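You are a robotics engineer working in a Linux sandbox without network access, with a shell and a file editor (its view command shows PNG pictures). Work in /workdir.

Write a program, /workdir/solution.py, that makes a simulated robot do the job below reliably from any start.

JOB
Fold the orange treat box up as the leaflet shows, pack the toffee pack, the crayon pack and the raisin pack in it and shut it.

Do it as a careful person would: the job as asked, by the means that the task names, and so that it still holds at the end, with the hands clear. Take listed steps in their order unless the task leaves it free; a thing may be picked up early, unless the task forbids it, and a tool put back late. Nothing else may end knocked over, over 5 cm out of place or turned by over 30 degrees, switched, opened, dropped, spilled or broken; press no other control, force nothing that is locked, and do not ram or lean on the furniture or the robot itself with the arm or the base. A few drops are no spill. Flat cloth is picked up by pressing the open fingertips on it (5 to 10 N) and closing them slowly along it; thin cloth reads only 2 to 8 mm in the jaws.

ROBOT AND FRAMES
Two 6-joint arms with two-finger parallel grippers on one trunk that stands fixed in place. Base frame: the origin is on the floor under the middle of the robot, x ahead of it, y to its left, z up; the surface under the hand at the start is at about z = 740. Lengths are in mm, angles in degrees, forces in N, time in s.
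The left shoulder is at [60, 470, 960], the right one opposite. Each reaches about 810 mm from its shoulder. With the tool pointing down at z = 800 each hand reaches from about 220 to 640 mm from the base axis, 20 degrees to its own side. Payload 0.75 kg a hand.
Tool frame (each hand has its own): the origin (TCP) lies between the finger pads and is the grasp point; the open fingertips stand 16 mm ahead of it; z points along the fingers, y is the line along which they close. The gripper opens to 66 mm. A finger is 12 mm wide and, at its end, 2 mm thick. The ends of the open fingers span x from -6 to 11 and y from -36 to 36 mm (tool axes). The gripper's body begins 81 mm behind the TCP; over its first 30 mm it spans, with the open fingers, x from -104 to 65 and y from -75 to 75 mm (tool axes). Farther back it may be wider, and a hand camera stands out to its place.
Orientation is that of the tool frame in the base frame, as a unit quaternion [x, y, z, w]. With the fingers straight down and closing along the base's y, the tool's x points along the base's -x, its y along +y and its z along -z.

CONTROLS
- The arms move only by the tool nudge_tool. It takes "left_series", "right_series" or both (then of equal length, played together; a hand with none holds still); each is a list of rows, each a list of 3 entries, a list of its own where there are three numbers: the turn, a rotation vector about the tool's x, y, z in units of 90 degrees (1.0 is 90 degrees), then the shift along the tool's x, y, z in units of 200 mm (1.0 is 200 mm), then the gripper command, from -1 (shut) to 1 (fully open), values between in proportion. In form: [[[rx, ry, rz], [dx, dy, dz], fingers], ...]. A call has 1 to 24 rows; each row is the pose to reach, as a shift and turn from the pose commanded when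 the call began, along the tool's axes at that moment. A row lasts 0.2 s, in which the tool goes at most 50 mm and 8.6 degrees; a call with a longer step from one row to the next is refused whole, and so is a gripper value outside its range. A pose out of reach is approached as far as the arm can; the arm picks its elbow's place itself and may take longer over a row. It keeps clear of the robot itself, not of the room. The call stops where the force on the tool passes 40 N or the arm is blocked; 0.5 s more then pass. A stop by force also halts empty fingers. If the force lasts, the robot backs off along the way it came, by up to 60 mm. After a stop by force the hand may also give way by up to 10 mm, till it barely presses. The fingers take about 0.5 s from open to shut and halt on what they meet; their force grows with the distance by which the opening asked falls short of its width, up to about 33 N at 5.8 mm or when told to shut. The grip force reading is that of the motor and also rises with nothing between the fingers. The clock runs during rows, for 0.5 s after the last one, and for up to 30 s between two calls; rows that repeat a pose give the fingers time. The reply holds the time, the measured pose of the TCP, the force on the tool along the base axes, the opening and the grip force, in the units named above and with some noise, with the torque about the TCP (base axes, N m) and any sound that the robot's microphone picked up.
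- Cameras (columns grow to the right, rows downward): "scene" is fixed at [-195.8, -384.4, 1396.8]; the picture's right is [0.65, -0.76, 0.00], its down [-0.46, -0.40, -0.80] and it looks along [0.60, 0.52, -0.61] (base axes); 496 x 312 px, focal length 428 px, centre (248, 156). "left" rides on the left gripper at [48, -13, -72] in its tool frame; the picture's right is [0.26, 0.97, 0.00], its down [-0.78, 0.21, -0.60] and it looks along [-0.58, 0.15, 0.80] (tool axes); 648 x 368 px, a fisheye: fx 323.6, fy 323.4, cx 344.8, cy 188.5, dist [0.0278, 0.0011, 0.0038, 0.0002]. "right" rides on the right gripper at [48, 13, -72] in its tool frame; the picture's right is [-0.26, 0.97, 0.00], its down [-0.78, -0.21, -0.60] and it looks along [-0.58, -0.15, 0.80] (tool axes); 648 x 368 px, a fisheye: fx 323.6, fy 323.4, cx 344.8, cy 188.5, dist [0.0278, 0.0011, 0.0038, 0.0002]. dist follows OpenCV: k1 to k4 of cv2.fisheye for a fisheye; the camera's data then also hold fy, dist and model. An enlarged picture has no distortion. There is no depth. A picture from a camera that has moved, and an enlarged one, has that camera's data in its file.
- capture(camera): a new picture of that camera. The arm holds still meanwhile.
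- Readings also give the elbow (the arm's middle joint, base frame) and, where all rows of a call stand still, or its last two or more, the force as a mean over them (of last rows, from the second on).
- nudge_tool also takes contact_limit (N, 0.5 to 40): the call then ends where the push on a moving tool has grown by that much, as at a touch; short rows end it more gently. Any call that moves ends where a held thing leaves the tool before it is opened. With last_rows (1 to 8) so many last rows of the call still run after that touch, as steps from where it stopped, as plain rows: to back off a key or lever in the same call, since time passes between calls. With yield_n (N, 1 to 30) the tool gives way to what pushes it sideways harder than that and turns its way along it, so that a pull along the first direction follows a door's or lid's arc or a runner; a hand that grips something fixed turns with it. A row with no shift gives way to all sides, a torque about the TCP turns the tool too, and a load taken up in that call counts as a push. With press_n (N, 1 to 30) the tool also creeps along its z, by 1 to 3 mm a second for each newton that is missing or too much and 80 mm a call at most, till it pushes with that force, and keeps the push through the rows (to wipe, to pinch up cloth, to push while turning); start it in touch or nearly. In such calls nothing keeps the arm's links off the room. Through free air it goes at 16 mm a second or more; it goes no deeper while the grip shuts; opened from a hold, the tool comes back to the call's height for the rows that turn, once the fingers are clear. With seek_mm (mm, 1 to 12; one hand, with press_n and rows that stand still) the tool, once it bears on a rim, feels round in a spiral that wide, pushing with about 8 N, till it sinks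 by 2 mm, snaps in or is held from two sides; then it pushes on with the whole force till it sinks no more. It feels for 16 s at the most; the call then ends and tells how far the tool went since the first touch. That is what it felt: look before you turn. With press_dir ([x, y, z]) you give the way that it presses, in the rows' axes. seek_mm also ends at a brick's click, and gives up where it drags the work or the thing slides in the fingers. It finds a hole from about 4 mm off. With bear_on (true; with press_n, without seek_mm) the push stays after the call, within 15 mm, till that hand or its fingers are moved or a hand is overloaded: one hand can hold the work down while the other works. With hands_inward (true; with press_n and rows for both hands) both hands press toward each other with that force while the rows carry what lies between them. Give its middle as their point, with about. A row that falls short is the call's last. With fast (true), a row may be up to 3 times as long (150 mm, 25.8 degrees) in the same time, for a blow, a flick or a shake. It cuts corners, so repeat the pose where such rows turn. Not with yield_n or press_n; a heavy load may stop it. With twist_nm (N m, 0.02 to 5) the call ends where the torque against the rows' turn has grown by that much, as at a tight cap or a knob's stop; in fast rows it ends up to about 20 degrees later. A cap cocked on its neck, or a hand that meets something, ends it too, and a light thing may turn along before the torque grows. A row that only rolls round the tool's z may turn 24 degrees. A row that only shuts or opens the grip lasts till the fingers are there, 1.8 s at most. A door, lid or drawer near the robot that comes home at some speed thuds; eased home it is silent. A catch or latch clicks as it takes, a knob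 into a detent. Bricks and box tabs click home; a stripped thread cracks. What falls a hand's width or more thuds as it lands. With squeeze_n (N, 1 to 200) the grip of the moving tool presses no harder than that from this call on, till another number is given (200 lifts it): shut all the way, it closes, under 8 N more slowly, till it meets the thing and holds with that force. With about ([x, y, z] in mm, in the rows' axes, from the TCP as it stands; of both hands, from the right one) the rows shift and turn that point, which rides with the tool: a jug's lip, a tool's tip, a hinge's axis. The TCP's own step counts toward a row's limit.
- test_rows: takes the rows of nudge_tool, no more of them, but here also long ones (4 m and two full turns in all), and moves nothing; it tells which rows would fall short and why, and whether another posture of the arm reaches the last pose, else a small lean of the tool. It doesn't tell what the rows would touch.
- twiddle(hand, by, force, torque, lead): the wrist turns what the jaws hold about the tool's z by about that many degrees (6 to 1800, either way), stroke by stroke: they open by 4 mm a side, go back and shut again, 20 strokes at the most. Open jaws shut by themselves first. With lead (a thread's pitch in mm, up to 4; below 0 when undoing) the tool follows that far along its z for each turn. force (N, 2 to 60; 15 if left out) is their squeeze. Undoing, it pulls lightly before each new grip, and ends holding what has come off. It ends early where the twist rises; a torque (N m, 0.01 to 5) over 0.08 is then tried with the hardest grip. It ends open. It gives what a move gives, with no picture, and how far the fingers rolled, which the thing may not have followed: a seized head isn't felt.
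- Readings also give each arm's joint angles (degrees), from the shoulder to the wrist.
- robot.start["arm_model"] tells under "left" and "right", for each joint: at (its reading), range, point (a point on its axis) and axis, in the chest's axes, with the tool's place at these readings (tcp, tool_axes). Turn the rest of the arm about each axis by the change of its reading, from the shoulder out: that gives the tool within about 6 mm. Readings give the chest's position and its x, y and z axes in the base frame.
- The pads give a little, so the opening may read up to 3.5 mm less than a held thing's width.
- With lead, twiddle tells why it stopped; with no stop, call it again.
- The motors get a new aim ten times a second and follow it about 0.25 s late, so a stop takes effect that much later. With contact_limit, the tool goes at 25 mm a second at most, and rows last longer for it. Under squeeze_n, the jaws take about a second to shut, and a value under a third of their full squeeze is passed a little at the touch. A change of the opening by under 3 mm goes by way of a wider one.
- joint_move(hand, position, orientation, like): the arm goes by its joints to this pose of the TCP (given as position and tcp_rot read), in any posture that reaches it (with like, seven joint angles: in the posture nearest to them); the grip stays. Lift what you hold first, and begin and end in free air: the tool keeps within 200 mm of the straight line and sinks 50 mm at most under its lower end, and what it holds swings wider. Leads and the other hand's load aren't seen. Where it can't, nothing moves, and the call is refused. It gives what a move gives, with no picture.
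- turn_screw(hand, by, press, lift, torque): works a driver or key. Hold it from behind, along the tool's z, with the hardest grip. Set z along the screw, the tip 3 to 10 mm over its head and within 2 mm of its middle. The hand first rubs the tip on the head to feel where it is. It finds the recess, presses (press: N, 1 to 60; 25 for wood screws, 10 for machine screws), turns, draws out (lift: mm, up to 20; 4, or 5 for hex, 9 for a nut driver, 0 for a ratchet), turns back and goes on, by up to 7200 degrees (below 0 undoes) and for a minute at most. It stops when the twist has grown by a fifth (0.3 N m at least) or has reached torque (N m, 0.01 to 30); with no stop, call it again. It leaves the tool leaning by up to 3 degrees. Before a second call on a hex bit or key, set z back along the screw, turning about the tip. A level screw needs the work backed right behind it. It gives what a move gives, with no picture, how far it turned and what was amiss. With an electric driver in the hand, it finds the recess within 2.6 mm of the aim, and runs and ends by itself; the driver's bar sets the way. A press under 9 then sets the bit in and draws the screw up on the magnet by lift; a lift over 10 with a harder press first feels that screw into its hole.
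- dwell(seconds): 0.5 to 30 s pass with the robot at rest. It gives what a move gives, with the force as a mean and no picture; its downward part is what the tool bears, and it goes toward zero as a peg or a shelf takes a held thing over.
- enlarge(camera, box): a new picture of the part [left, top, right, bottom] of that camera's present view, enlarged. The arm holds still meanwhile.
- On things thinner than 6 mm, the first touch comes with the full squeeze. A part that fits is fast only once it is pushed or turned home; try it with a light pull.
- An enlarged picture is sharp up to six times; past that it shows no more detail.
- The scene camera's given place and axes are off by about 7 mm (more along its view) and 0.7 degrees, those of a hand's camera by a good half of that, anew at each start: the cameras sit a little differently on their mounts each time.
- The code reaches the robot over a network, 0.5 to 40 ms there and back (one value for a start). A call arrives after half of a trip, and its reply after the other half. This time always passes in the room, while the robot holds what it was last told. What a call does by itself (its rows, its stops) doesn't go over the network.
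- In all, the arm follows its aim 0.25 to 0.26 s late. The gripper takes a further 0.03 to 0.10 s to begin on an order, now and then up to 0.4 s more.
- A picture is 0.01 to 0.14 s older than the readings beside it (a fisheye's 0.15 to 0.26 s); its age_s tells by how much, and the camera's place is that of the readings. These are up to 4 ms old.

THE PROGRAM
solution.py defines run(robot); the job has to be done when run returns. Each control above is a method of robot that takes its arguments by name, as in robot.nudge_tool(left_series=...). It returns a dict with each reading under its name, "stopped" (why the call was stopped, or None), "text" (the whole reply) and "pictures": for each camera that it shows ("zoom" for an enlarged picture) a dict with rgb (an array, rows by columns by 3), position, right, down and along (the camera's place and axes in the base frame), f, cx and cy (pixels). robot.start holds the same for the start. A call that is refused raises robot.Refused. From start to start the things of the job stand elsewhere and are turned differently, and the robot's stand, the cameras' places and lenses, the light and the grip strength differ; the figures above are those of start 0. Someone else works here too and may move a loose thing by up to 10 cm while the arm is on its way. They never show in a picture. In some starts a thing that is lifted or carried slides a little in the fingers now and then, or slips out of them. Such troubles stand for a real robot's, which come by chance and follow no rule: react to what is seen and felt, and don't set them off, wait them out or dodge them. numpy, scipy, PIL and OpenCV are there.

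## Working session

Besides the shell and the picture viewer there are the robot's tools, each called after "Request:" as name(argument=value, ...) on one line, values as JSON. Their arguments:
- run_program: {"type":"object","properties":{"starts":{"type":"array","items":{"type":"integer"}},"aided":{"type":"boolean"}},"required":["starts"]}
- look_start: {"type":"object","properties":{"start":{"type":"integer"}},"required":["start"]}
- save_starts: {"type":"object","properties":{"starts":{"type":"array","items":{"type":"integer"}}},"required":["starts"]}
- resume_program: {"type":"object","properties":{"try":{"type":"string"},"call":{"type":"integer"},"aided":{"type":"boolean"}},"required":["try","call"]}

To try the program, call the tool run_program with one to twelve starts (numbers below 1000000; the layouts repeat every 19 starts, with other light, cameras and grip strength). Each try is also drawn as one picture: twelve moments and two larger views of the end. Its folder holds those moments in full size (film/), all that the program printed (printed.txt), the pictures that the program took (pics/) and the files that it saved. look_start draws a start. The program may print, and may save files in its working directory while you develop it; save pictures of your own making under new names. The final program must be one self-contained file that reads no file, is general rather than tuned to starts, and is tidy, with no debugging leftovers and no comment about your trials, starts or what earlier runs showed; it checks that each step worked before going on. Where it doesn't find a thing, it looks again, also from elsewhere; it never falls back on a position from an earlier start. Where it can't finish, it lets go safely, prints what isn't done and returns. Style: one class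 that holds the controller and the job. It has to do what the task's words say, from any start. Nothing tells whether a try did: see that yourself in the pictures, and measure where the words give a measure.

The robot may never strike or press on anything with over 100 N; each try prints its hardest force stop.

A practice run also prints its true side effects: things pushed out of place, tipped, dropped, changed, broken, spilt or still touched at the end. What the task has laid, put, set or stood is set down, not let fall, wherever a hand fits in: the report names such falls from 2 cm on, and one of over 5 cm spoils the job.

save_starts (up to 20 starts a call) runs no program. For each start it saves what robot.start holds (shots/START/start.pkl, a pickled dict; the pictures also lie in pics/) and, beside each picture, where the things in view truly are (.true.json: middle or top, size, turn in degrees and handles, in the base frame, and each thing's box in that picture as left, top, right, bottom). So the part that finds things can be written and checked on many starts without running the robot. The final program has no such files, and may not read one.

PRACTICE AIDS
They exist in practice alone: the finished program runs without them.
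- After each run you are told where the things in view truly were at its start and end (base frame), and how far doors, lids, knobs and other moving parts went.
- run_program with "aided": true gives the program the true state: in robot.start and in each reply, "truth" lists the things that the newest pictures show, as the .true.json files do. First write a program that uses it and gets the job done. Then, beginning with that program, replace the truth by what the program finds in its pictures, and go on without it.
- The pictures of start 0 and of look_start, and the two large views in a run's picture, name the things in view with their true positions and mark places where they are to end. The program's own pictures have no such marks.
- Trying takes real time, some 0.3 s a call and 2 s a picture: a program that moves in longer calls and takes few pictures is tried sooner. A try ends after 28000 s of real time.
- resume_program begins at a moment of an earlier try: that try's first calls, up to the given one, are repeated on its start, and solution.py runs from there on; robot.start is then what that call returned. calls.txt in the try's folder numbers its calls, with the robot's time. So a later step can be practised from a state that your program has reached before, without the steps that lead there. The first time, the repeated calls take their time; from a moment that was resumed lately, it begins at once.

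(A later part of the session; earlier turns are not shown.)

```bash
cd /workdir && ls && ls ex src runs | head -100
```

```text
__pycache__
b
core0.py
core1.py
dev.py
ex
geo.py
kin.py
kin0.py
last
lib.py
mock.py
mont.py
pics
plot.py
pnp5.pkl
pnp6.pkl
runs
shots
solution.py
src
start0
t.py
t2.py
v
vis0.py
ex:
e1.py
e10.py
e11.py
e12.py
e13.py
e14.py
e2.py
e3.py
e4.py
e5.py
e6.py
e7.py
e8.py
e9.py

runs:
002_start18
003_start18
004_start18
005_start5
006_start5
007_start5
008_start5
009_start5
010_start5
011_start5
012_start5
013_start5
014_start5
015_start5
016_start5
017_start5
018_start5
019_start5
020_start5
021_start5
022_start5
023_start5
024_start5
025_start5
026_start5
027_start5
028_start5
029_start5
030_start5
031_start5
032_start5

src:
a_head.py
m_ctrl.py
```

```bash
cd /workdir && cat src/a_head.py src/m_ctrl.py && cat b
```

```text
"""Folds the roll-end treat box, packs three small packs into it and shuts it."""
from types import SimpleNamespace

import cv2
import numpy as np
from scipy import ndimage
from scipy.spatial.transform import Rotation

HANDS = ("left", "right")
TABLE = 740.0
TIP = np.array([3.5, 0.0, 16.0])
FULL = 66.0
JOINTS = [0, 1, 3, 4, 5, 6]
JOINT_LOW = np.radians([-170, -100, 10, -172, -100, -173])
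JOINT_HIGH = np.radians([170, 68, 174, 172, 122, 173])
# How far each joint trails its command after turning backward (row 0) and forward (row 1).
JOINT_LAG = np.radians([[0.16, 1.4, 0.6, 0.1, 0.25, 0.15], [-0.15, -0.6, -0.35, -0.25, -0.25, -0.1]])
JOINT_STIFFNESS = np.array([40.0, 230.0, 190.0, 9.0, 33.0, 9.0])
# The hand behind its fingers, as (lowest corner, highest corner) in tool axes.
HAND_BLOCKS = np.array([
    [[-20, -75, -100], [22, 75, -73]], [[-40, -25, -135], [12, 25, -98]], [[-113, -22, -138], [-38, 22, -92]],
    [[20, -24, -92], [63, 24, -68]], [[-42, -42, -225], [42, 42, -135]]], float)
UP = np.array([0.0, 0.0, 1.0])


class GiveUp(Exception):
    """A step of the job could not be done."""


def unit(v):
    v = np.asarray(v, float)
    return v / np.linalg.norm(v, axis=-1, keepdims=True)


def rot(v):
    """Rotation matrix of a rotation vector in radians."""
    angle = np.sqrt(v[0] ** 2 + v[1] ** 2 + v[2] ** 2)
    if angle < 1e-12:
        return np.eye(3)
    x, y, z = np.asarray(v) / angle
    k = np.array([[0, -z, y], [z, 0, -x], [-y, x, 0]])
    return np.eye(3) + np.sin(angle) * k + (1 - np.cos(angle)) * k @ k


def rotvec(matrix):
    return Rotation.from_matrix(matrix).as_rotvec()


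def turn(axis, degrees):
    return rot(unit(axis) * np.radians(degrees))


def heading(degrees):
    return np.array([np.cos(np.radians(degrees)), np.sin(np.radians(degrees)), 0.0])


def attitude(facing, lean=0.0, toward=0.0):
    """Tool axes: fingers down, hand camera facing that way, then fingers leant toward a heading."""
    down = np.diag([-1.0, 1.0, -1.0])
    return turn(heading(toward - 90), lean) @ turn(UP, facing) @ down


def make_arm(start, hand):
    model, chest = start["arm_model"][hand], np.array(start["chest position"])
    rest = np.radians(model["at"])[JOINTS]
    return SimpleNamespace(
        rest=rest, points=np.array(model["point"])[JOINTS] + chest, axes=unit(np.array(model["axis"])[JOINTS]),
        tcp=np.array(model["tcp"]) + chest, frame=Rotation.from_matrix(np.array(model["tool_axes"]).T).as_matrix(),
        offset=np.zeros(6), mount=np.zeros(6), lag=JOINT_LAG.copy(),
        sent=rest.copy(), goal=rest.copy(), read=rest.copy(), width=FULL, push=np.zeros(3),
        lead=np.zeros(6))


def forward(arm, q):
    """Pose of the TCP at joint angles q, with the joints' points and axes."""
    frame, shift, points, axes = np.eye(3), np.zeros(3), [], []
    for axis, point, angle in zip(arm.axes, arm.points, q - arm.rest):
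        points.append(frame @ point + shift)
        axes.append(frame @ axis)
        step = rot(axis * angle)
        shift = shift + frame @ (point - step @ point)
        frame = frame @ step
    return frame @ arm.tcp + shift, frame @ arm.frame, np.array(points), np.array(axes)


def inverse(arm, place, frame, q):
    """Joint angles near q for a pose of the TCP, or None."""
    q = q.copy()
    for _ in range(40):
        p, r, points, axes = forward(arm, q)
        miss = np.r_[place - p, rotvec(frame @ r.T)]
        if np.abs(miss[:3]).max() < 0.01 and np.abs(miss[3:]).max() < 1e-4:
            return q
        step = np.linalg.lstsq(np.vstack([np.cross(axes, p - points).T, axes.T]), miss, rcond=None)[0]
        q += step * min(1.0, 0.3 / np.abs(step).max())
    return None


def deflection(arm, q, force):
    """How far the joints must be commanded beyond q for the fingertips to push with a force."""
    place, frame, points, axes = forward(arm, q + arm.offset)
    return np.cross(axes, place + frame @ TIP - points) @ force / 1000 / JOINT_STIFFNESS


def hand_blocks(width):
    """The hand with its fingers at an opening, as blocks in tool axes."""
    slices = [(-5, 11, 0, 7, 4, 16), (-11, 14, 1, 13, -12, 4), (-18, 18, 2, 19, -28, -12), (-27, 28, 4, 27, -73, -28)]
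    fingers = [[[x0, min(ys), z0], [x1, max(ys), z1]] for x0, x1, y0, y1, z0, z1 in slices for side in (-1, 1)
               for ys in [(side * (width / 2 + y0), side * (width / 2 + y1))]]
    return np.r_[HAND_BLOCKS, fingers]


def block_points(blocks, spacing=14.0):
    """Points along the edges of blocks."""
    points = []
    for low, high in blocks:
        grid = np.stack(np.meshgrid(*(np.linspace(a, b, 2 + int((b - a) / spacing)) for a, b in zip(low, high))), -1)
        points.append(grid[((grid == low) | (grid == high)).sum(-1) >= 2])
    return np.concatenate(points)


def gap_to_blocks(points, blocks):
    beyond = np.maximum(blocks[:, 0] - points[:, None], points[:, None] - blocks[:, 1])
    return (np.linalg.norm(beyond.clip(0), axis=-1) + beyond.max(-1).clip(None, 0)).min()


def arm_gap(arms, angles, widths):
    """The least distance between the two hands and forearms."""
    shapes = []
    for hand in HANDS:
        place, frame, joints, _ = forward(arms[hand], angles[hand])
        blocks = hand_blocks(widths[hand])
        forearm = joints[4] + np.linspace(0, 1, 12)[:, None] * (joints[2] - joints[4])
        shapes.append((place, frame, blocks, block_points(blocks) @ frame.T + place, forearm))
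    return min(min(gap_to_blocks((other[3] - place) @ frame, blocks),
                   gap_to_blocks((other[4] - place) @ frame, blocks) - 35)
               for (place, frame, blocks, _, _), other in zip(shapes, shapes[::-1]))


class BoxPacker:
    """Drives both arms and does the job."""

    def __init__(self, robot):
        self.robot = robot
        self.reply = robot.start
        self.arms = {hand: make_arm(robot.start, hand) for hand in HANDS}
        self.origin, self.axes = np.zeros(3), np.eye(3)
        self.options = {}

    # ------------------------------------------------------------------ arms

    def pose(self, hand, aimed=False):
        """Where the middle of the fingertips is (or is aimed), and the tool axes, in the base frame."""
        arm = self.arms[hand]
        place, frame = forward(arm, (arm.goal if aimed else arm.read) + arm.offset)[:2]
        return place + frame @ TIP, frame

    def joints_for(self, hand, tip, frame, near=None):
        """Joint readings that put the fingertips at a pose, or None where it is out of reach."""
        arm = self.arms[hand]
        q = inverse(arm, tip - frame @ TIP, frame, (arm.goal if near is None else near) + arm.offset)
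        if q is None or np.any(q - arm.offset < JOINT_LOW) or np.any(q - arm.offset > JOINT_HIGH):
            return None
        return q - arm.offset

    def take_reply(self, reply):
        self.reply = reply
        for hand, arm in self.arms.items():
            angles = np.radians(reply[hand + "_joint angles"])[JOINTS]
            frame = Rotation.from_quat(reply[hand + "_tcp_rot"]).as_matrix()
            q = inverse(arm, np.array(reply[hand + "_position"]), frame, angles)
            arm.read = angles if q is None else q

    def send(self, tracks):
        """Plays, for each hand, an equally long list of (joint command, opening)."""
        count = len(next(iter(tracks.values())))
        before = {hand: self.arms[hand].sent for hand in tracks}
        rows = []
        for k in range(count):
            parts = 1
            for hand, track in tracks.items():
                a, b = (forward(self.arms[hand], q) for q in (before[hand], track[k][0]))
                size = max(np.linalg.norm(a[0] - b[0]) / 46, np.linalg.norm(rotvec(a[1].T @ b[1])) / 0.14)
                parts = max(parts, int(np.ceil(size)))
            for part in range(1, parts + 1):
                rows.append({hand: (before[hand] + (track[k][0] - before[hand]) * part / parts, track[k][1])
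                             for hand, track in tracks.items()})
            before = {hand: track[k][0] for hand, track in tracks.items()}
        for first in range(0, len(rows), 24):
            batch, series = rows[first:first + 24], {}
            for hand in tracks:
                arm = self.arms[hand]
                p0, r0 = forward(arm, arm.sent)[:2]
                series[hand + "_series"] = [
                    [(rotvec(r0.T @ r) / (np.pi / 2)).tolist(), (r0.T @ (p - p0) / 200).tolist(), 2 * width / FULL - 1]
                    for (p, r, _, _), width in ((forward(arm, row[hand][0]), row[hand][1]) for row in batch)]
            self.take_reply(self.robot.nudge_tool(**series, **self.options))
            self.options = {}
            cut = bool(self.reply["stopped"]) or "out of reach" in self.reply["text"]
            for hand in tracks:
                arm = self.arms[hand]
                arm.sent, arm.width = batch[-1][hand]
                if cut:
                    arm.sent, arm.goal = arm.read - arm.lag.mean(0), arm.read.copy()
            if cut:
                raise GiveUp("a move was cut short: %s" % (self.reply["stopped"] or "out of reach"))

    def follow(self, paths, hold=0, free=True):
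        """Follows lists of (joint readings, opening), leading each joint by what friction holds it back."""
        count = max(len(path) for path in paths.values()) + hold
        tracks, runs = {}, {}
        for hand, path in paths.items():
            arm = self.arms[hand]
            at, command, run, track = arm.read.copy(), arm.sent - arm.lead, np.zeros(6), []
            for k in range(count):
                q, width = path[min(k, len(path) - 1)]
                step = q - at
                moves = np.abs(step) > np.radians(0.03)
                command = np.where(moves, q - np.where(step > 0, arm.lag[1], arm.lag[0]), command)
                run = np.where(moves, np.where(run * step > 0, run + step, step), run)
                at = np.where(moves, q, at)
                arm.lead = deflection(arm, q, arm.push) if arm.push.any() else np.zeros(6)
                track.append((command + arm.lead, width))
            arm.goal, tracks[hand], runs[hand] = path[-1][0], track, run
        self.send(tracks)
        if free and hold:
            for hand, run in runs.items():
                arm = self.arms[hand]
                for j in np.flatnonzero(np.abs(run) > np.radians(0.1)):
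                    side = int(run[j] > 0)
                    arm.lag[side, j] += 0.6 * (arm.read[j] - arm.sent[j] - arm.lag[side, j])

    def plan(self, hand, poses, step=8.0):
        """Joint path along straight lines through poses (tip, frame, opening) of the base frame."""
        arm = self.arms[hand]
        tip, frame = self.pose(hand, aimed=True)
        q, width, path = arm.goal, arm.width, []
        for to_tip, to_frame, to_width in poses:
            to_width = width if to_width is None else to_width
            twist = rotvec(frame.T @ to_frame)
            parts = int(max(1, np.ceil(np.linalg.norm(to_tip - tip) / step),
                            np.ceil(np.degrees(np.linalg.norm(twist)) / min(7.0, step / 2))))
            for t in np.arange(1, parts + 1) / parts:
                q = self.joints_for(hand, tip + (to_tip - tip) * t, frame @ rot(twist * t), q)
                if q is None:
                    raise GiveUp("the %s hand cannot reach %s" % (hand, np.round(to_tip)))
                path.append((q, width + (to_width - width) * t))
            tip, frame, width = to_tip, to_frame, to_width
        return path

    def settle(self, hands, within=0.8, tries=3):
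        """Corrects hands in free air until their fingertips are where they are aimed."""
        for _ in range(tries):
            late = [hand for hand in hands
                    if np.linalg.norm(self.pose(hand)[0] - self.pose(hand, aimed=True)[0]) > within]
            if not late:
                return
            self.follow({hand: [(self.arms[hand].goal, self.arms[hand].width)] for hand in late}, hold=1)

    def swing(self, hand, point, frame, like):
        """Goes by the joints, through free air, to a pose of the box's frame in the posture nearest to `like`."""
        arm = self.arms[hand]
        q = self.joints_for(hand, self.to_base(point), self.axes @ frame, np.radians(like))
        if q is None:
            raise GiveUp("the %s hand cannot reach %s" % (hand, np.round(self.to_base(point))))
        place, axes = forward(arm, q)[:2]
        self.take_reply(self.robot.joint_move(
            hand=hand, position=place.tolist(), orientation=Rotation.from_matrix(axes).as_quat().tolist(),
            like=np.insert(np.degrees(q), 2, 0).tolist()))
        arm.sent, arm.goal, arm.lead = q, q.copy(), np.zeros(6)

    def press(self, hand, force):
        """Bears down on what the fingertips touch, without sliding, until the hand is moved again."""
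        arm = self.arms[hand]
        lead = deflection(arm, arm.read, -force * UP)
        slack = (arm.lag[0] - arm.lag[1]) / 2
        command = arm.read - arm.lag.mean(0) + lead + np.clip(lead, -slack, slack)
        arm.goal = arm.read.copy()
        self.send({hand: [(arm.sent + (command - arm.sent) * t, arm.width) for t in (0.5, 1.0)]})

    def to_base(self, point):
        return self.origin + self.axes @ np.asarray(point, float)

    def to_box(self, point):
        return (np.asarray(point, float) - self.origin) @ self.axes

    def go(self, step=8.0, hold=0, free=False, exact=False, **routes):
        """Moves hands together through waypoints (point, frame, opening) given in the box's frame."""
        paths = {}
        for hand, route in routes.items():
            frame, poses = self.pose(hand, aimed=True)[1], []
            for point, *more in route:
                frame = self.axes @ more[0] if more and more[0] is not None else frame
                poses.append((self.to_base(point), frame, more[1] if len(more) > 1 else None))
            paths[hand] = self.plan(hand, poses, step)
        self.follow(paths, hold=max(hold, int(exact)), free=free or exact)
        if exact:
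            self.settle(list(routes))
#!/bin/bash
cd /workdir; cat src/*.py dev.py $1 > solution.py; python3 -m py_compile solution.py
```

```bash
cd /workdir && cat dev.py mock.py ex/e14.py; cat runs/032_start5/printed.txt | head -80
```

```text
import pickle, os, copy
np.set_printoptions(precision=1, suppress=True, linewidth=200)
SHORT={'front wall':'F','back wall':'B','lid':'LID','tuck flap':'TK','left front ear':'lfe','right front ear':'rfe','left back ear':'lbe','right back ear':'rbe','left outer wall':'lo','left wall top':'lt','left inner wall':'li','right outer wall':'ro','right wall top':'rt','right inner wall':'ri','left lid wing':'lw','right lid wing':'rw'}
class Spy:
    def __init__(s, robot): s.r=robot; s.n=0; s.start=robot.start; s.Refused=robot.Refused; s.truth=robot.start.get('truth'); s.T={}; s.note(robot.start)
    def note(s,r):
        if r.get('truth'):
            s.truth=r['truth']
            for t in r['truth']: s.T[t['name']]=t
    def __getattr__(s,k):
        f=getattr(s.r,k)
        def g(**kw):
            r=f(**kw); s.n+=1; s.note(r)
            odd=[l for l in r['text'].split('\n') if not l.startswith(('t:','left_','right_','chest','taken','left joints allow','right joints allow','truth'))]
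            if odd and k!='enlarge': print('   !',s.n,' | '.join(odd)[:200])
            return r
        return g
class Dev(BoxPacker):
    def __init__(s, robot, state=None):
        spy=Spy(robot)
        if state:
            d=pickle.load(open(state,'rb')); spy.n=d.pop('n'); s.__dict__.update(d); s.robot=spy
            if type(robot).__name__=='Mock': robot.sync(s)
        else: super().__init__(spy)
    def mark(s,name):
        d={k:v for k,v in s.__dict__.items() if k!='robot'}; d['n']=s.robot.n; d.setdefault('scene',s.robot.start.get('pictures',{}).get('scene'))
        pickle.dump(d,open(name+'.pkl','wb')); print('MARK',name,'call',s.robot.n,'t',s.reply['t'])
    def true_box(s):
        b=s.robot.T['orange treat box']; s.origin=np.array([b['centre'][0],b['centre'][1],TABLE]); s.axes=turn(UP,b['yaw']+90)
    def cal5(s):
        s.arms['left'].offset=np.radians([-2.65,-0.68,0.64,6.6,0.58,-1.16]); s.arms['right'].offset=np.radians([.18,-.16,.23,.32,-.86,-2.93])
        s.arms['left'].mount=np.array([6.22,.09,-1.58,.003,-.005,0]); s.arms['right'].mount=np.array([-4.84,-4.71,9.6,.003,.002,0])
    def say(s,tag='',hands=HANDS):
        o='%d %s'%(s.robot.n,tag)
        for h in hands:
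            p=s.to_box(s.pose(h)[0]); o+=' %s%s e%s'%(h[0].upper(),p,p-s.to_box(s.pose(h,True)[0]))
        T={t['name']:t for t in s.robot.truth or []}
        b=T.get('orange treat box')
        if b: o+=' box%s %.0f t%s'%(s.to_box(b['centre']).round(),b['yaw']+90-np.degrees(np.arctan2(s.axes[1,0],s.axes[0,0])),b['tilt'])
        o+=' '+' '.join('%s=%.0f'%(v,T['orange treat box '+k]['now']) for k,v in SHORT.items() if 'orange treat box '+k in T and abs(T['orange treat box '+k]['now'])>2.5)
        for k,nm,e in (('back wall','back ear',1),('front wall','front ear',-1),('lid','lid wing',1)):
            if 'orange treat box '+k in T: continue
            for sd,sg in (('left',1),('right',-1)):
                t=T.get('orange treat box %s %s'%(sd,nm))
                if t:
                    a=np.array(t['axis'])@s.axes*sg*e; v=np.degrees(np.arctan2(a[2],a[0]*e))
                    if abs(v)>1.5: o+=' %s~%.0f'%(SHORT[k],v)
                    break
        print(o)
    def shot(s,r=150,at=(30,0,30)):
        p=getattr(s,'scene',None) or s.robot.start['pictures']['scene']
        s.scene=p; d=s.to_base(at)-p['position']; z=d@p['along']; u=p['cx']+p['f']*(d@p['right'])/z; v=p['cy']+p['f']*(d@p['down'])/z; w=p['f']*r/z
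        s.robot.enlarge(camera='scene',box=[int(max(0,u-w*1.4)),int(max(0,v-w*.88)),int(min(496,u+w*1.4)),int(min(312,v+w*.88))])
    def probe(s,h,tip,frame,n=24):
        a=s.arms[h]; p0,r0=forward(a,a.sent)[:2]; p=np.array(tip,float)-frame@TIP
        if type(s.robot.r).__name__=='Mock': return
        rows=[[(rotvec(r0.T@frame)*k/n/(np.pi/2)).tolist(),(r0.T@(p-p0)*k/n/200).tolist(),1] for k in range(1,n+1)]
        print('probe from',p0+r0@TIP,'to',tip,s.robot.r.test_rows(**{h+'_series':rows})['text'][:170].replace('\n',' ')); s.robot.n+=1
def fin(p,R,w=66):
    y=R[:,1]*np.sign(R[2,1]); return np.array(p,float)+y*w/2
MOCK=lambda c: type(c.robot.r).__name__=='Mock'
def pin(a,out,facing,tilt,w,g=None):
    R=attitude(facing,tilt,out); d=heading(out)*np.cos(np.radians(tilt))+UP*np.sin(np.radians(tilt))
    return (np.array(a,float)+d*w/2,R,w if g is None else g)
def rep(c,t,h): c.say(t+' F%s w%.1f'%(np.round(c.reply[h+'_wrist_force']).astype(int),c.reply[h+'_grip_width']),[h])
def pinch(c,h,xy,out,facing,push=12,sq=8,top=45):
    a=lambda z:(xy[0],xy[1],z); G=lambda *r,**k:c.go(**k,**{h:list(r)})
    G(pin(a(60),out,facing,-2.6,66),pin(a(10),out,facing,-2.6,66),step=30,exact=True)
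    G(pin(a(3),out,facing,-2.6,66),step=3,hold=1); G(pin(a(3),out,facing,-2.6,60),step=3,hold=1)
    c.arms[h].push=-push*UP*(not MOCK(c)); G(pin(a(3.5),out,facing,-2.6,60),step=3)
    c.options=dict(squeeze_n=sq); G(pin(a(3.5),out,facing,-2.6,57,40),step=6,hold=1); rep(c,'squeeze',h)
    G(*[pin(a(3.5+t/25),out,facing,t,57.5-t*t/420,36) for t in np.linspace(0,top,10)],step=12); rep(c,'tilted',h)
    c.arms[h].push=np.zeros(3); w=57.5-top*top/420
    G(pin(a(9),out,facing,top,w,36),pin(a(12),out,facing,top,66,66),step=6,hold=1)
    G(pin(a(60),out,facing,top*.6,66,66),step=20); rep(c,'away',h)
def arc(hinge,out,r,deg,off=0):
    a=np.radians(deg); u=heading(out)*np.cos(a)+UP*np.sin(a); n=heading(out)*np.sin(a)-UP*np.cos(a)
    return np.array(hinge,float)+u*r+n*off
def drag(c,h,goal,th,at=(0,20),force=10):
    G=lambda *r,**k:c.go(**k,**{h:list(r)}); A=attitude(0)
    G(((*at,60),A,66),((*at,10),),step=30,exact=True); G(((*at,4),),step=3,hold=1)
    c.arms[h].push=-force*UP*(not MOCK(c)); G(((*at,3),),step=3); rep(c,"pressed",h)
    p=c.to_box(c.pose(h)[0]); p[2]=3
    c.origin=np.array([*goal,TABLE]); c.axes=turn(UP,th)
    G((p,A),step=6,hold=1); rep(c,'dragged',h)
    c.arms[h].push=np.zeros(3); G((p+[0,0,4],),(p+[0,0,50],),step=10); rep(c,'up',h)
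    if not MOCK(c): c.true_box()
def hold(c,h,xy,A,force=12,via=(),w=66):
    G=lambda *r,**k:c.go(**k,**{h:list(r)})
    G(*via,((*xy,70),A,w),((*xy,11),),step=30,exact=True); G(((*xy,4),),step=3,hold=1); c.press(h,force)
def unhold(c,h,up=70):
    p=c.to_box(c.pose(h)[0]); c.go(step=15,**{h:[(p+[0,0,6],),(p+[0,0,up],)]})
def wallpath(P,out,lo,hi,r=37):
    return [(arc(P,out,48,a)-[0,0,12] if a<=70 else arc(P,out,r,a,3),) for a in list(np.arange(lo,hi,8))+[hi]]
def pinch2(c,h,edge,out,facing,push=15,sq=10,top=40):
    xy=np.array(edge)-heading(out)[:2]*61.5
    a=lambda z:(xy[0],xy[1],z); G=lambda *r,**k:c.go(**k,**{h:list(r)})
    G(pin(a(60),out,facing,-2.6,66),pin(a(10),out,facing,-2.6,66),step=30,exact=True)
    G(pin(a(3),out,facing,-2.6,66),step=3,hold=1); G(pin(a(3),out,facing,-2.6,57),step=2,hold=1); rep(c,'closed',h)
    c.arms[h].push=-push*UP*(not MOCK(c)); G(pin(a(3.5),out,facing,-2.6,57),step=3)
    c.options=dict(squeeze_n=sq); G(pin(a(3.5),out,facing,-2.6,55,40),step=6,hold=1); rep(c,'squeeze',h)
    w0=55 if MOCK(c) else c.reply[h+'_grip_width']
    G(*[pin(a(3.5+t/25),out,facing,t,w0-t*t/450,40) for t in np.linspace(0,top,10)],step=12,hold=3); rep(c,'tilted',h)
    c.arms[h].push=np.zeros(3); w=w0-top*top/450
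    G(pin(a(8),out,facing,top,w,40),pin(a(10),out,facing,top,66,66),step=6,hold=1)
    G(pin(a(60),out,facing,top*.6,66,66),step=20); rep(c,'away',h)
def fork(e,sg,phi,L=48,az=0,s0=25,u0=29,back=12,up=1):
    """tip point and frame for holding the ear of wall e on side sg."""
    p=np.radians(phi); Lr=np.radians(L); a=np.radians(az)
    h=np.array([e*np.cos(p),0,np.sin(p)]); n=np.array([-e*np.sin(p),0,np.cos(p)]); Y=np.array([0,sg,0.])
    d=(-Y*np.cos(a)+np.array([np.sin(a),0,0]))*np.sin(Lr)-UP*np.cos(Lr); b=np.arctan((d@n)/(d@Y))
    u=Y*np.cos(b)+n*np.sin(b); m=-Y*np.sin(b)+n*np.cos(b)
    x=np.cross(m,d)
    if x@h*up>0: x,m=-x,-m
    return np.array([e*51.5,sg*80,1.5])+s0*h+u0*u+d*back, np.c_[x,m,d]
import sys,pickle,json,runpy,os,copy,numpy as np
from scipy.spatial.transform import Rotation as Rot
GAP=float(os.environ.get('GAP',20))
class Mock:
    class Refused(Exception): pass
    def __init__(s,G,n,state=None):
        s.G=G; s.start=pickle.load(open(f'/workdir/shots/{n}/start.pkl','rb')); T={}
        for c in ['scene','left','right']:
            for t in json.load(open(f'/workdir/shots/{n}/pics/000_{c}.true.json'))['things']: T[t['name']]=t
        s.start['truth']=list(T.values()); s.t=0; s.calls=0; s.pics=0
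        s.arms={h:G['make_arm'](s.start,h) for h in('left','right')}; s.q={h:a.rest.copy() for h,a in s.arms.items()}; s.c=copy.deepcopy(s.q); s.w={h:66 for h in s.q}
        s.qlog=[]; s.off={h:np.zeros(6) for h in s.q}
    def sync(s,dev):
        for h,a in dev.arms.items(): s.q[h]=a.read.copy(); s.c[h]=a.sent.copy(); s.off[h]=a.offset
    def nudge_tool(s,**kw):
        G=s.G
        H=[h for h in s.q if kw.get(h+'_series') is not None]; base={h:G['forward'](s.arms[h],s.c[h])[:2] for h in H}
        n=len(kw[H[0]+'_series']); assert 1<=n<=24; gaps=[]; low=plat=buck=999
        for k in range(n):
            for h in H:
                r,d,g=kw[h+'_series'][k]; a=s.arms[h]; p0,r0=base[h]
                assert -1<=g<=1
                s.c[h]=G['inverse'](a,p0+r0@np.array(d)*200,r0@G['rot'](np.array(r)*np.pi/2),s.c[h]); s.w[h]=(g+1)*33
                s.q[h]=np.clip(s.q[h],s.c[h]+G['JOINT_LAG'][1],s.c[h]+G['JOINT_LAG'][0])
                s.qlog.append((h,s.q[h].copy()))
            for h in H:
                p,r,J,_=G['forward'](s.arms[h],s.c[h]+s.off[h]); P=G['block_points'](G['HAND_BLOCKS'])@r.T+p
                low=min(low,P[:,2].min()-740); plat=min(plat,np.maximum(P[:,0]-160,P[:,2]-830).min())
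                F=J[4]+np.linspace(0,1,8)[:,None]*(J[2]-J[4]); buck=min(buck,np.maximum(430-P[:,1],P[:,2]-885).min(),np.maximum(430-F[:,1],F[:,2]-885).min()-35)
            gaps.append(G['arm_gap'](s.arms,{h:s.c[h]+s.off[h] for h in s.c},s.w))
        if min(gaps)<GAP: print('   GAP call',s.calls+1,np.round(gaps).astype(int))
        if min(low,plat,buck)<12: print('   ROOM call',s.calls+1,'table %.0f platform %.0f bucket %.0f'%(low,plat,buck))
        s.t+=n*.2+.5; s.calls+=1
        return s.reply()
    def joint_move(s,hand,position,orientation,like):
        s.c[hand]=np.radians(np.delete(like,2)); s.q[hand]=s.c[hand].copy(); s.t+=3; s.calls+=1; return s.reply()
    def reply(s):
        o=dict(stopped=None,text='t: 0',t=round(s.t,1),truth=s.start['truth'])
        for h,q in s.q.items():
            p,r=s.G['forward'](s.arms[h],q)[:2]
            o[h+'_position']=p; o[h+'_tcp_rot']=Rot.from_matrix(r).as_quat(); o[h+'_joint angles']=np.insert(np.degrees(q),2,0); o[h+'_wrist_force']=[0,0,0]; o[h+'_wrist_torque']=[0,0,0]; o[h+'_grip_width']=s.w[h]; o[h+'_gripper_force']=0
        return o
    def dwell(s,seconds): s.t+=seconds; return s.reply()
    def capture(s,camera): s.pics+=1; return dict(text='taken',stopped=None,pictures={camera:s.start['pictures'][camera]})
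    def enlarge(s,camera,box): s.pics+=1; return dict(text='taken',stopped=None,pictures={'zoom':s.start['pictures'][camera]})
if __name__=='__main__':
    os.makedirs('/tmp/m',exist_ok=True); os.chdir('/tmp/m')
    G=runpy.run_path('/workdir/solution.py')
    m=Mock(G,int(sys.argv[1]) if len(sys.argv)>1 else 5)
    G['run'](m)
    print('mock ok t=%.0f calls=%d pics=%d'%(m.t,m.calls,m.pics))
    for h in m.q:
        Q=np.degrees([q for k,q in m.qlog if k==h])
        if len(Q): print(h,Q.min(0).round(),Q.max(0).round())
def run(robot):
    c=Dev(robot,state='/workdir/runs/031_start5/flat.pkl'); h='left'; e=1
    tb=(lambda:None) if MOCK(c) else c.true_box
    fk=lambda a:fork(e,1,a,45)
    def loose(tag):
        c.go(step=14,hold=1,left=[fk(a) for a in range(140,79,-10)])
        p,A=fk(80); c.go(step=10,hold=3,left=[(p,A,30)]); rep(c,tag,h)
    def again(n=1):
        c.go(step=10,hold=2,left=[(*fk(80),0)])
        for k in range(n):
            c.go(step=14,hold=1,left=[fk(a) for a in range(90,171,10)]); rep(c,'fold',h)
            if k<n-1: c.go(step=14,left=[fk(a) for a in range(140,79,-10)])
    loose('first'); again(); c.robot.dwell(seconds=30); loose('after 30s'); c.robot.dwell(seconds=10); c.take_reply(c.robot.dwell(seconds=.5)); rep(c,'later',h)
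    again(3); loose('after 3x')
    p,A=fk(80); c.go(step=15,left=[(p-A[:,2]*70+[0,0,20],)]); rep(c,'off',h); tb(); c.mark('wall1')
    e=-1; fk=lambda a:fork(e,1,a,np.interp(a,(0,60,120,170),(45,38,38,45)),up=-1)
    p,A=fk(0); c.swing(h,(p[0],140,90),A,(22,28,140,108,46,-84))
    c.go(step=30,left=[((p[0],134,60),A,16)])
    c.go(step=20,exact=True,left=[((p[0],134,16),)]); rep(c,'pre',h)
    c.go(step=4,hold=1,left=[(p+[0,17,3],),(p+[0,2,4],)]); rep(c,'in',h)
    c.go(step=5,hold=2,left=[(p+[0,0,2],A,0)]); rep(c,'grip',h); c.mark('grip-1')
    for lo,hi in ((10,60),(70,120),(130,170)):
        c.go(step=14,hold=1,left=[fk(a) for a in np.arange(lo,hi+1,5)]); rep(c,'to %d'%hi,h)
    loose('front'); p,A=fk(80); c.go(step=15,left=[(p-A[:,2]*70+[0,0,20],)]); rep(c,'off',h); c.mark('walls'); c.shot()
52 first F[1 0 2] w29.8 L[ 49.  100.9  14.2] e[-1.9  0.8 -4.3] box[ 2. -2.  1.] -1 t0 B=81 rbe=-7 LID~81
54 fold F[ 5  5 14] w5.4 L[44.3 97.  21.1] e[13.9  4.8  3.7] box[-2. -2.  1.] -0 t0 lbe=-37 rbe=-19 B~145 LID~146
57 after 30s F[ 2  0 -2] w29.8 L[50.  99.5 18.2] e[-0.9 -0.6 -0.3] box[-0. -3.  1.] -0 t0 B=79 rbe=-16 LID~80
59 later F[ 1 -1 -2] w29.8 L[50.5 99.8 19.4] e[-0.5 -0.3  0.9] box[-0. -3.  1.] -0 t0 B=79 lbe=-3 rbe=-16 LID~80
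61 fold F[ 7  3 11] w5.4 L[41.6 93.1 23.3] e[11.2  0.9  5.9] box[-0. -4.  1.] -0 t0 lbe=-36 rbe=-22 B~145 LID~146
63 fold F[10  3 13] w5.1 L[42.2 92.9 22.6] e[11.8  0.7  5.2] box[-0. -4.  1.] -0 t0 lbe=-36 rbe=-22 B~145 LID~146
65 fold F[ 7  3 12] w5.4 L[41.3 92.5 22.2] e[10.9  0.4  4.8] box[-0. -4.  1.] -0 t0 lbe=-37 rbe=-22 B~146 LID~147
67 after 3x F[ 4 -1 -3] w29.8 L[ 51.5 100.   19.5] e[ 0.5 -0.   1. ] box[-0. -4.  1.] -0 t0 B=80 lbe=-3 rbe=-16 LID~80
68 off F[ 3 -1 -2] w29.8 L[ 51.1 150.2  87.5] e[ 0.2  0.6 -0.5] box[-0. -4.  1.] -0 t0 lbe=-3 rbe=-16 B~80 LID~80
MARK wall1 call 68 t 169.9
74 pre F[-2  1  2] w15.7 L[-75.8 133.9  14.8] e[ 0.7 -0.1 -1.2] box[0. 0. 1.] -0 t0 lfe=20 lbe=-3 rbe=-16 B~80 LID~80
75 in F[-2  2  2] w16.0 L[-75.4  95.3  14.9] e[ 1.1  1.3 -2.6] box[0. 0. 2.] -0 t0 lfe=31 rbe=-16 B~80 LID~80
76 grip F[-4 11  9] w1.9 L[-74.9  93.2  14.9] e[ 1.6  1.2 -0.6] box[0. 0. 1.] -0 t0 lfe=44 rbe=-16 B~80 LID~80
MARK grip-1 call 76 t 183.8
77 to 60 F[-6  3  3] w7.0 L[-57.7  94.8  22.1] e[-7.3 -2.2  0.6] box[ 2. -0.  1.] -1 t0 F=32 lfe=44 lbe=-3 rbe=-16 B~80
78 to 120 F[-2  0 -4] w2.2 L[-53.5  97.6  19.6] e[-1.   0.5 -1.9] box[ 2. -0.  1.] -1 t0 F=116 lfe=-32 lbe=-3 rbe=-16 B~80
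   ! 79 left hand out of reach, approached as far as the arm can: row 4 (row 4: the arm would meet the robot's body; short by 2.0 mm and 5.0 degrees)
Traceback (most recent call last):
  File "solution.py", line 438, in run
    c.go(step=14,hold=1,left=[fk(a) for a in np.arange(lo,hi+1,5)]); rep(c,'to %d'%hi,h)
    ~~~~^^^^^^^^^^^^^^^^^^^^^^^^^^^^^^^^^^^^^^^^^^^^^^^^^^^^^^^^^^^
  File "solution.py", line 296, in go
    self.follow(paths, hold=max(hold, int(exact)), free=free or exact)
    ~~~~~~~~~~~^^^^^^^^^^^^^^^^^^^^^^^^^^^^^^^^^^^^^^^^^^^^^^^^^^^^^^^
  File "solution.py", line 225, in follow
    self.send(tracks)
    ~~~~~~~~~^^^^^^^^
  File "solution.py", line 206, in send
    raise GiveUp("a move was cut short: %s" % (self.reply["stopped"] or "out of reach"))
<run_path>.GiveUp: a move was cut short: out of reach
```

```bash
cd /workdir && ls runs/032_start5 runs/032_start5/film v | head -80; cat runs/032_start5/calls.txt | tail -15 | cut -c1-200; ls runs/00[2-4]*/pics
```

```text
runs/032_start5:
calls.txt
film
film.png
grip-1.pkl
printed.txt
solution.py
wall1.pkl

runs/032_start5/film:
00_63s.png
01_70s.png
02_76s.png
03_83s.png
04_91s.png
05_121s.png
06_149s.png
07_158s.png
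08_167s.png
09_177s.png
10_187s.png
11_193s.png

v:
a.png
b.png
65 162.4 s nudge_tool
66 166.8 s nudge_tool
67 168.1 s nudge_tool
68 169.9 s nudge_tool
69 174.5 s joint_move
70 175.5 s nudge_tool
71 176.8 s nudge_tool
72 177.8 s nudge_tool
73 178.7 s nudge_tool
74 179.7 s nudge_tool
75 182.6 s nudge_tool
76 183.8 s nudge_tool
77 186.9 s nudge_tool
78 191.7 s nudge_tool
79 193.1 s nudge_tool
runs/002_start18/pics:
000_left.json
000_left.png
000_right.json
000_right.png
000_scene.json
000_scene.png
001_zoom.json
001_zoom.png
002_zoom.json
002_zoom.png
003_zoom.json
003_zoom.png
004_zoom.json
004_zoom.png
005_zoom.json
005_zoom.png
006_zoom.json
006_zoom.png

runs/003_start18/pics:
000_left.json
000_left.png
000_right.json
000_right.png
000_scene.json
000_scene.png
001_zoom.json
001_zoom.png
002_zoom.json
002_zoom.png
003_zoom.json
003_zoom.png
004_zoom.json
004_zoom.png
005_zoom.json
005_zoom.png
006_zoom.json
006_zoom.png
007_zoom.json
007_zoom.png
008_zoom.json
008_zoom.png
009_zoom.json
009_zoom.png
010_zoom.json
010_zoom.png
011_zoom.json
011_zoom.png
012_zoom.json
012_zoom.png
013_zoom.json
013_zoom.png
014_zoom.json
014_zoom.png
015_zoom.json
015_zoom.png
016_zoom.json
016_zoom.png
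017_zoom.json
017_zoom.png
018_zoom.json
018_zoom.png

runs/004_start18/pics:
000_left.json
000_left.png
000_right.json
000_right.png
000_scene.json
000_scene.png
002_left.json
002_left.png
005_left.json
005_left.png
006_zoom.json
006_zoom.png
008_left.json
008_left.png
009_zoom.json
009_zoom.png
012_left.json
012_left.png
013_zoom.json
013_zoom.png
014_zoom.json
014_zoom.png
016_left.json
016_left.png
017_zoom.json
017_zoom.png
018_zoom.json
018_zoom.png
```

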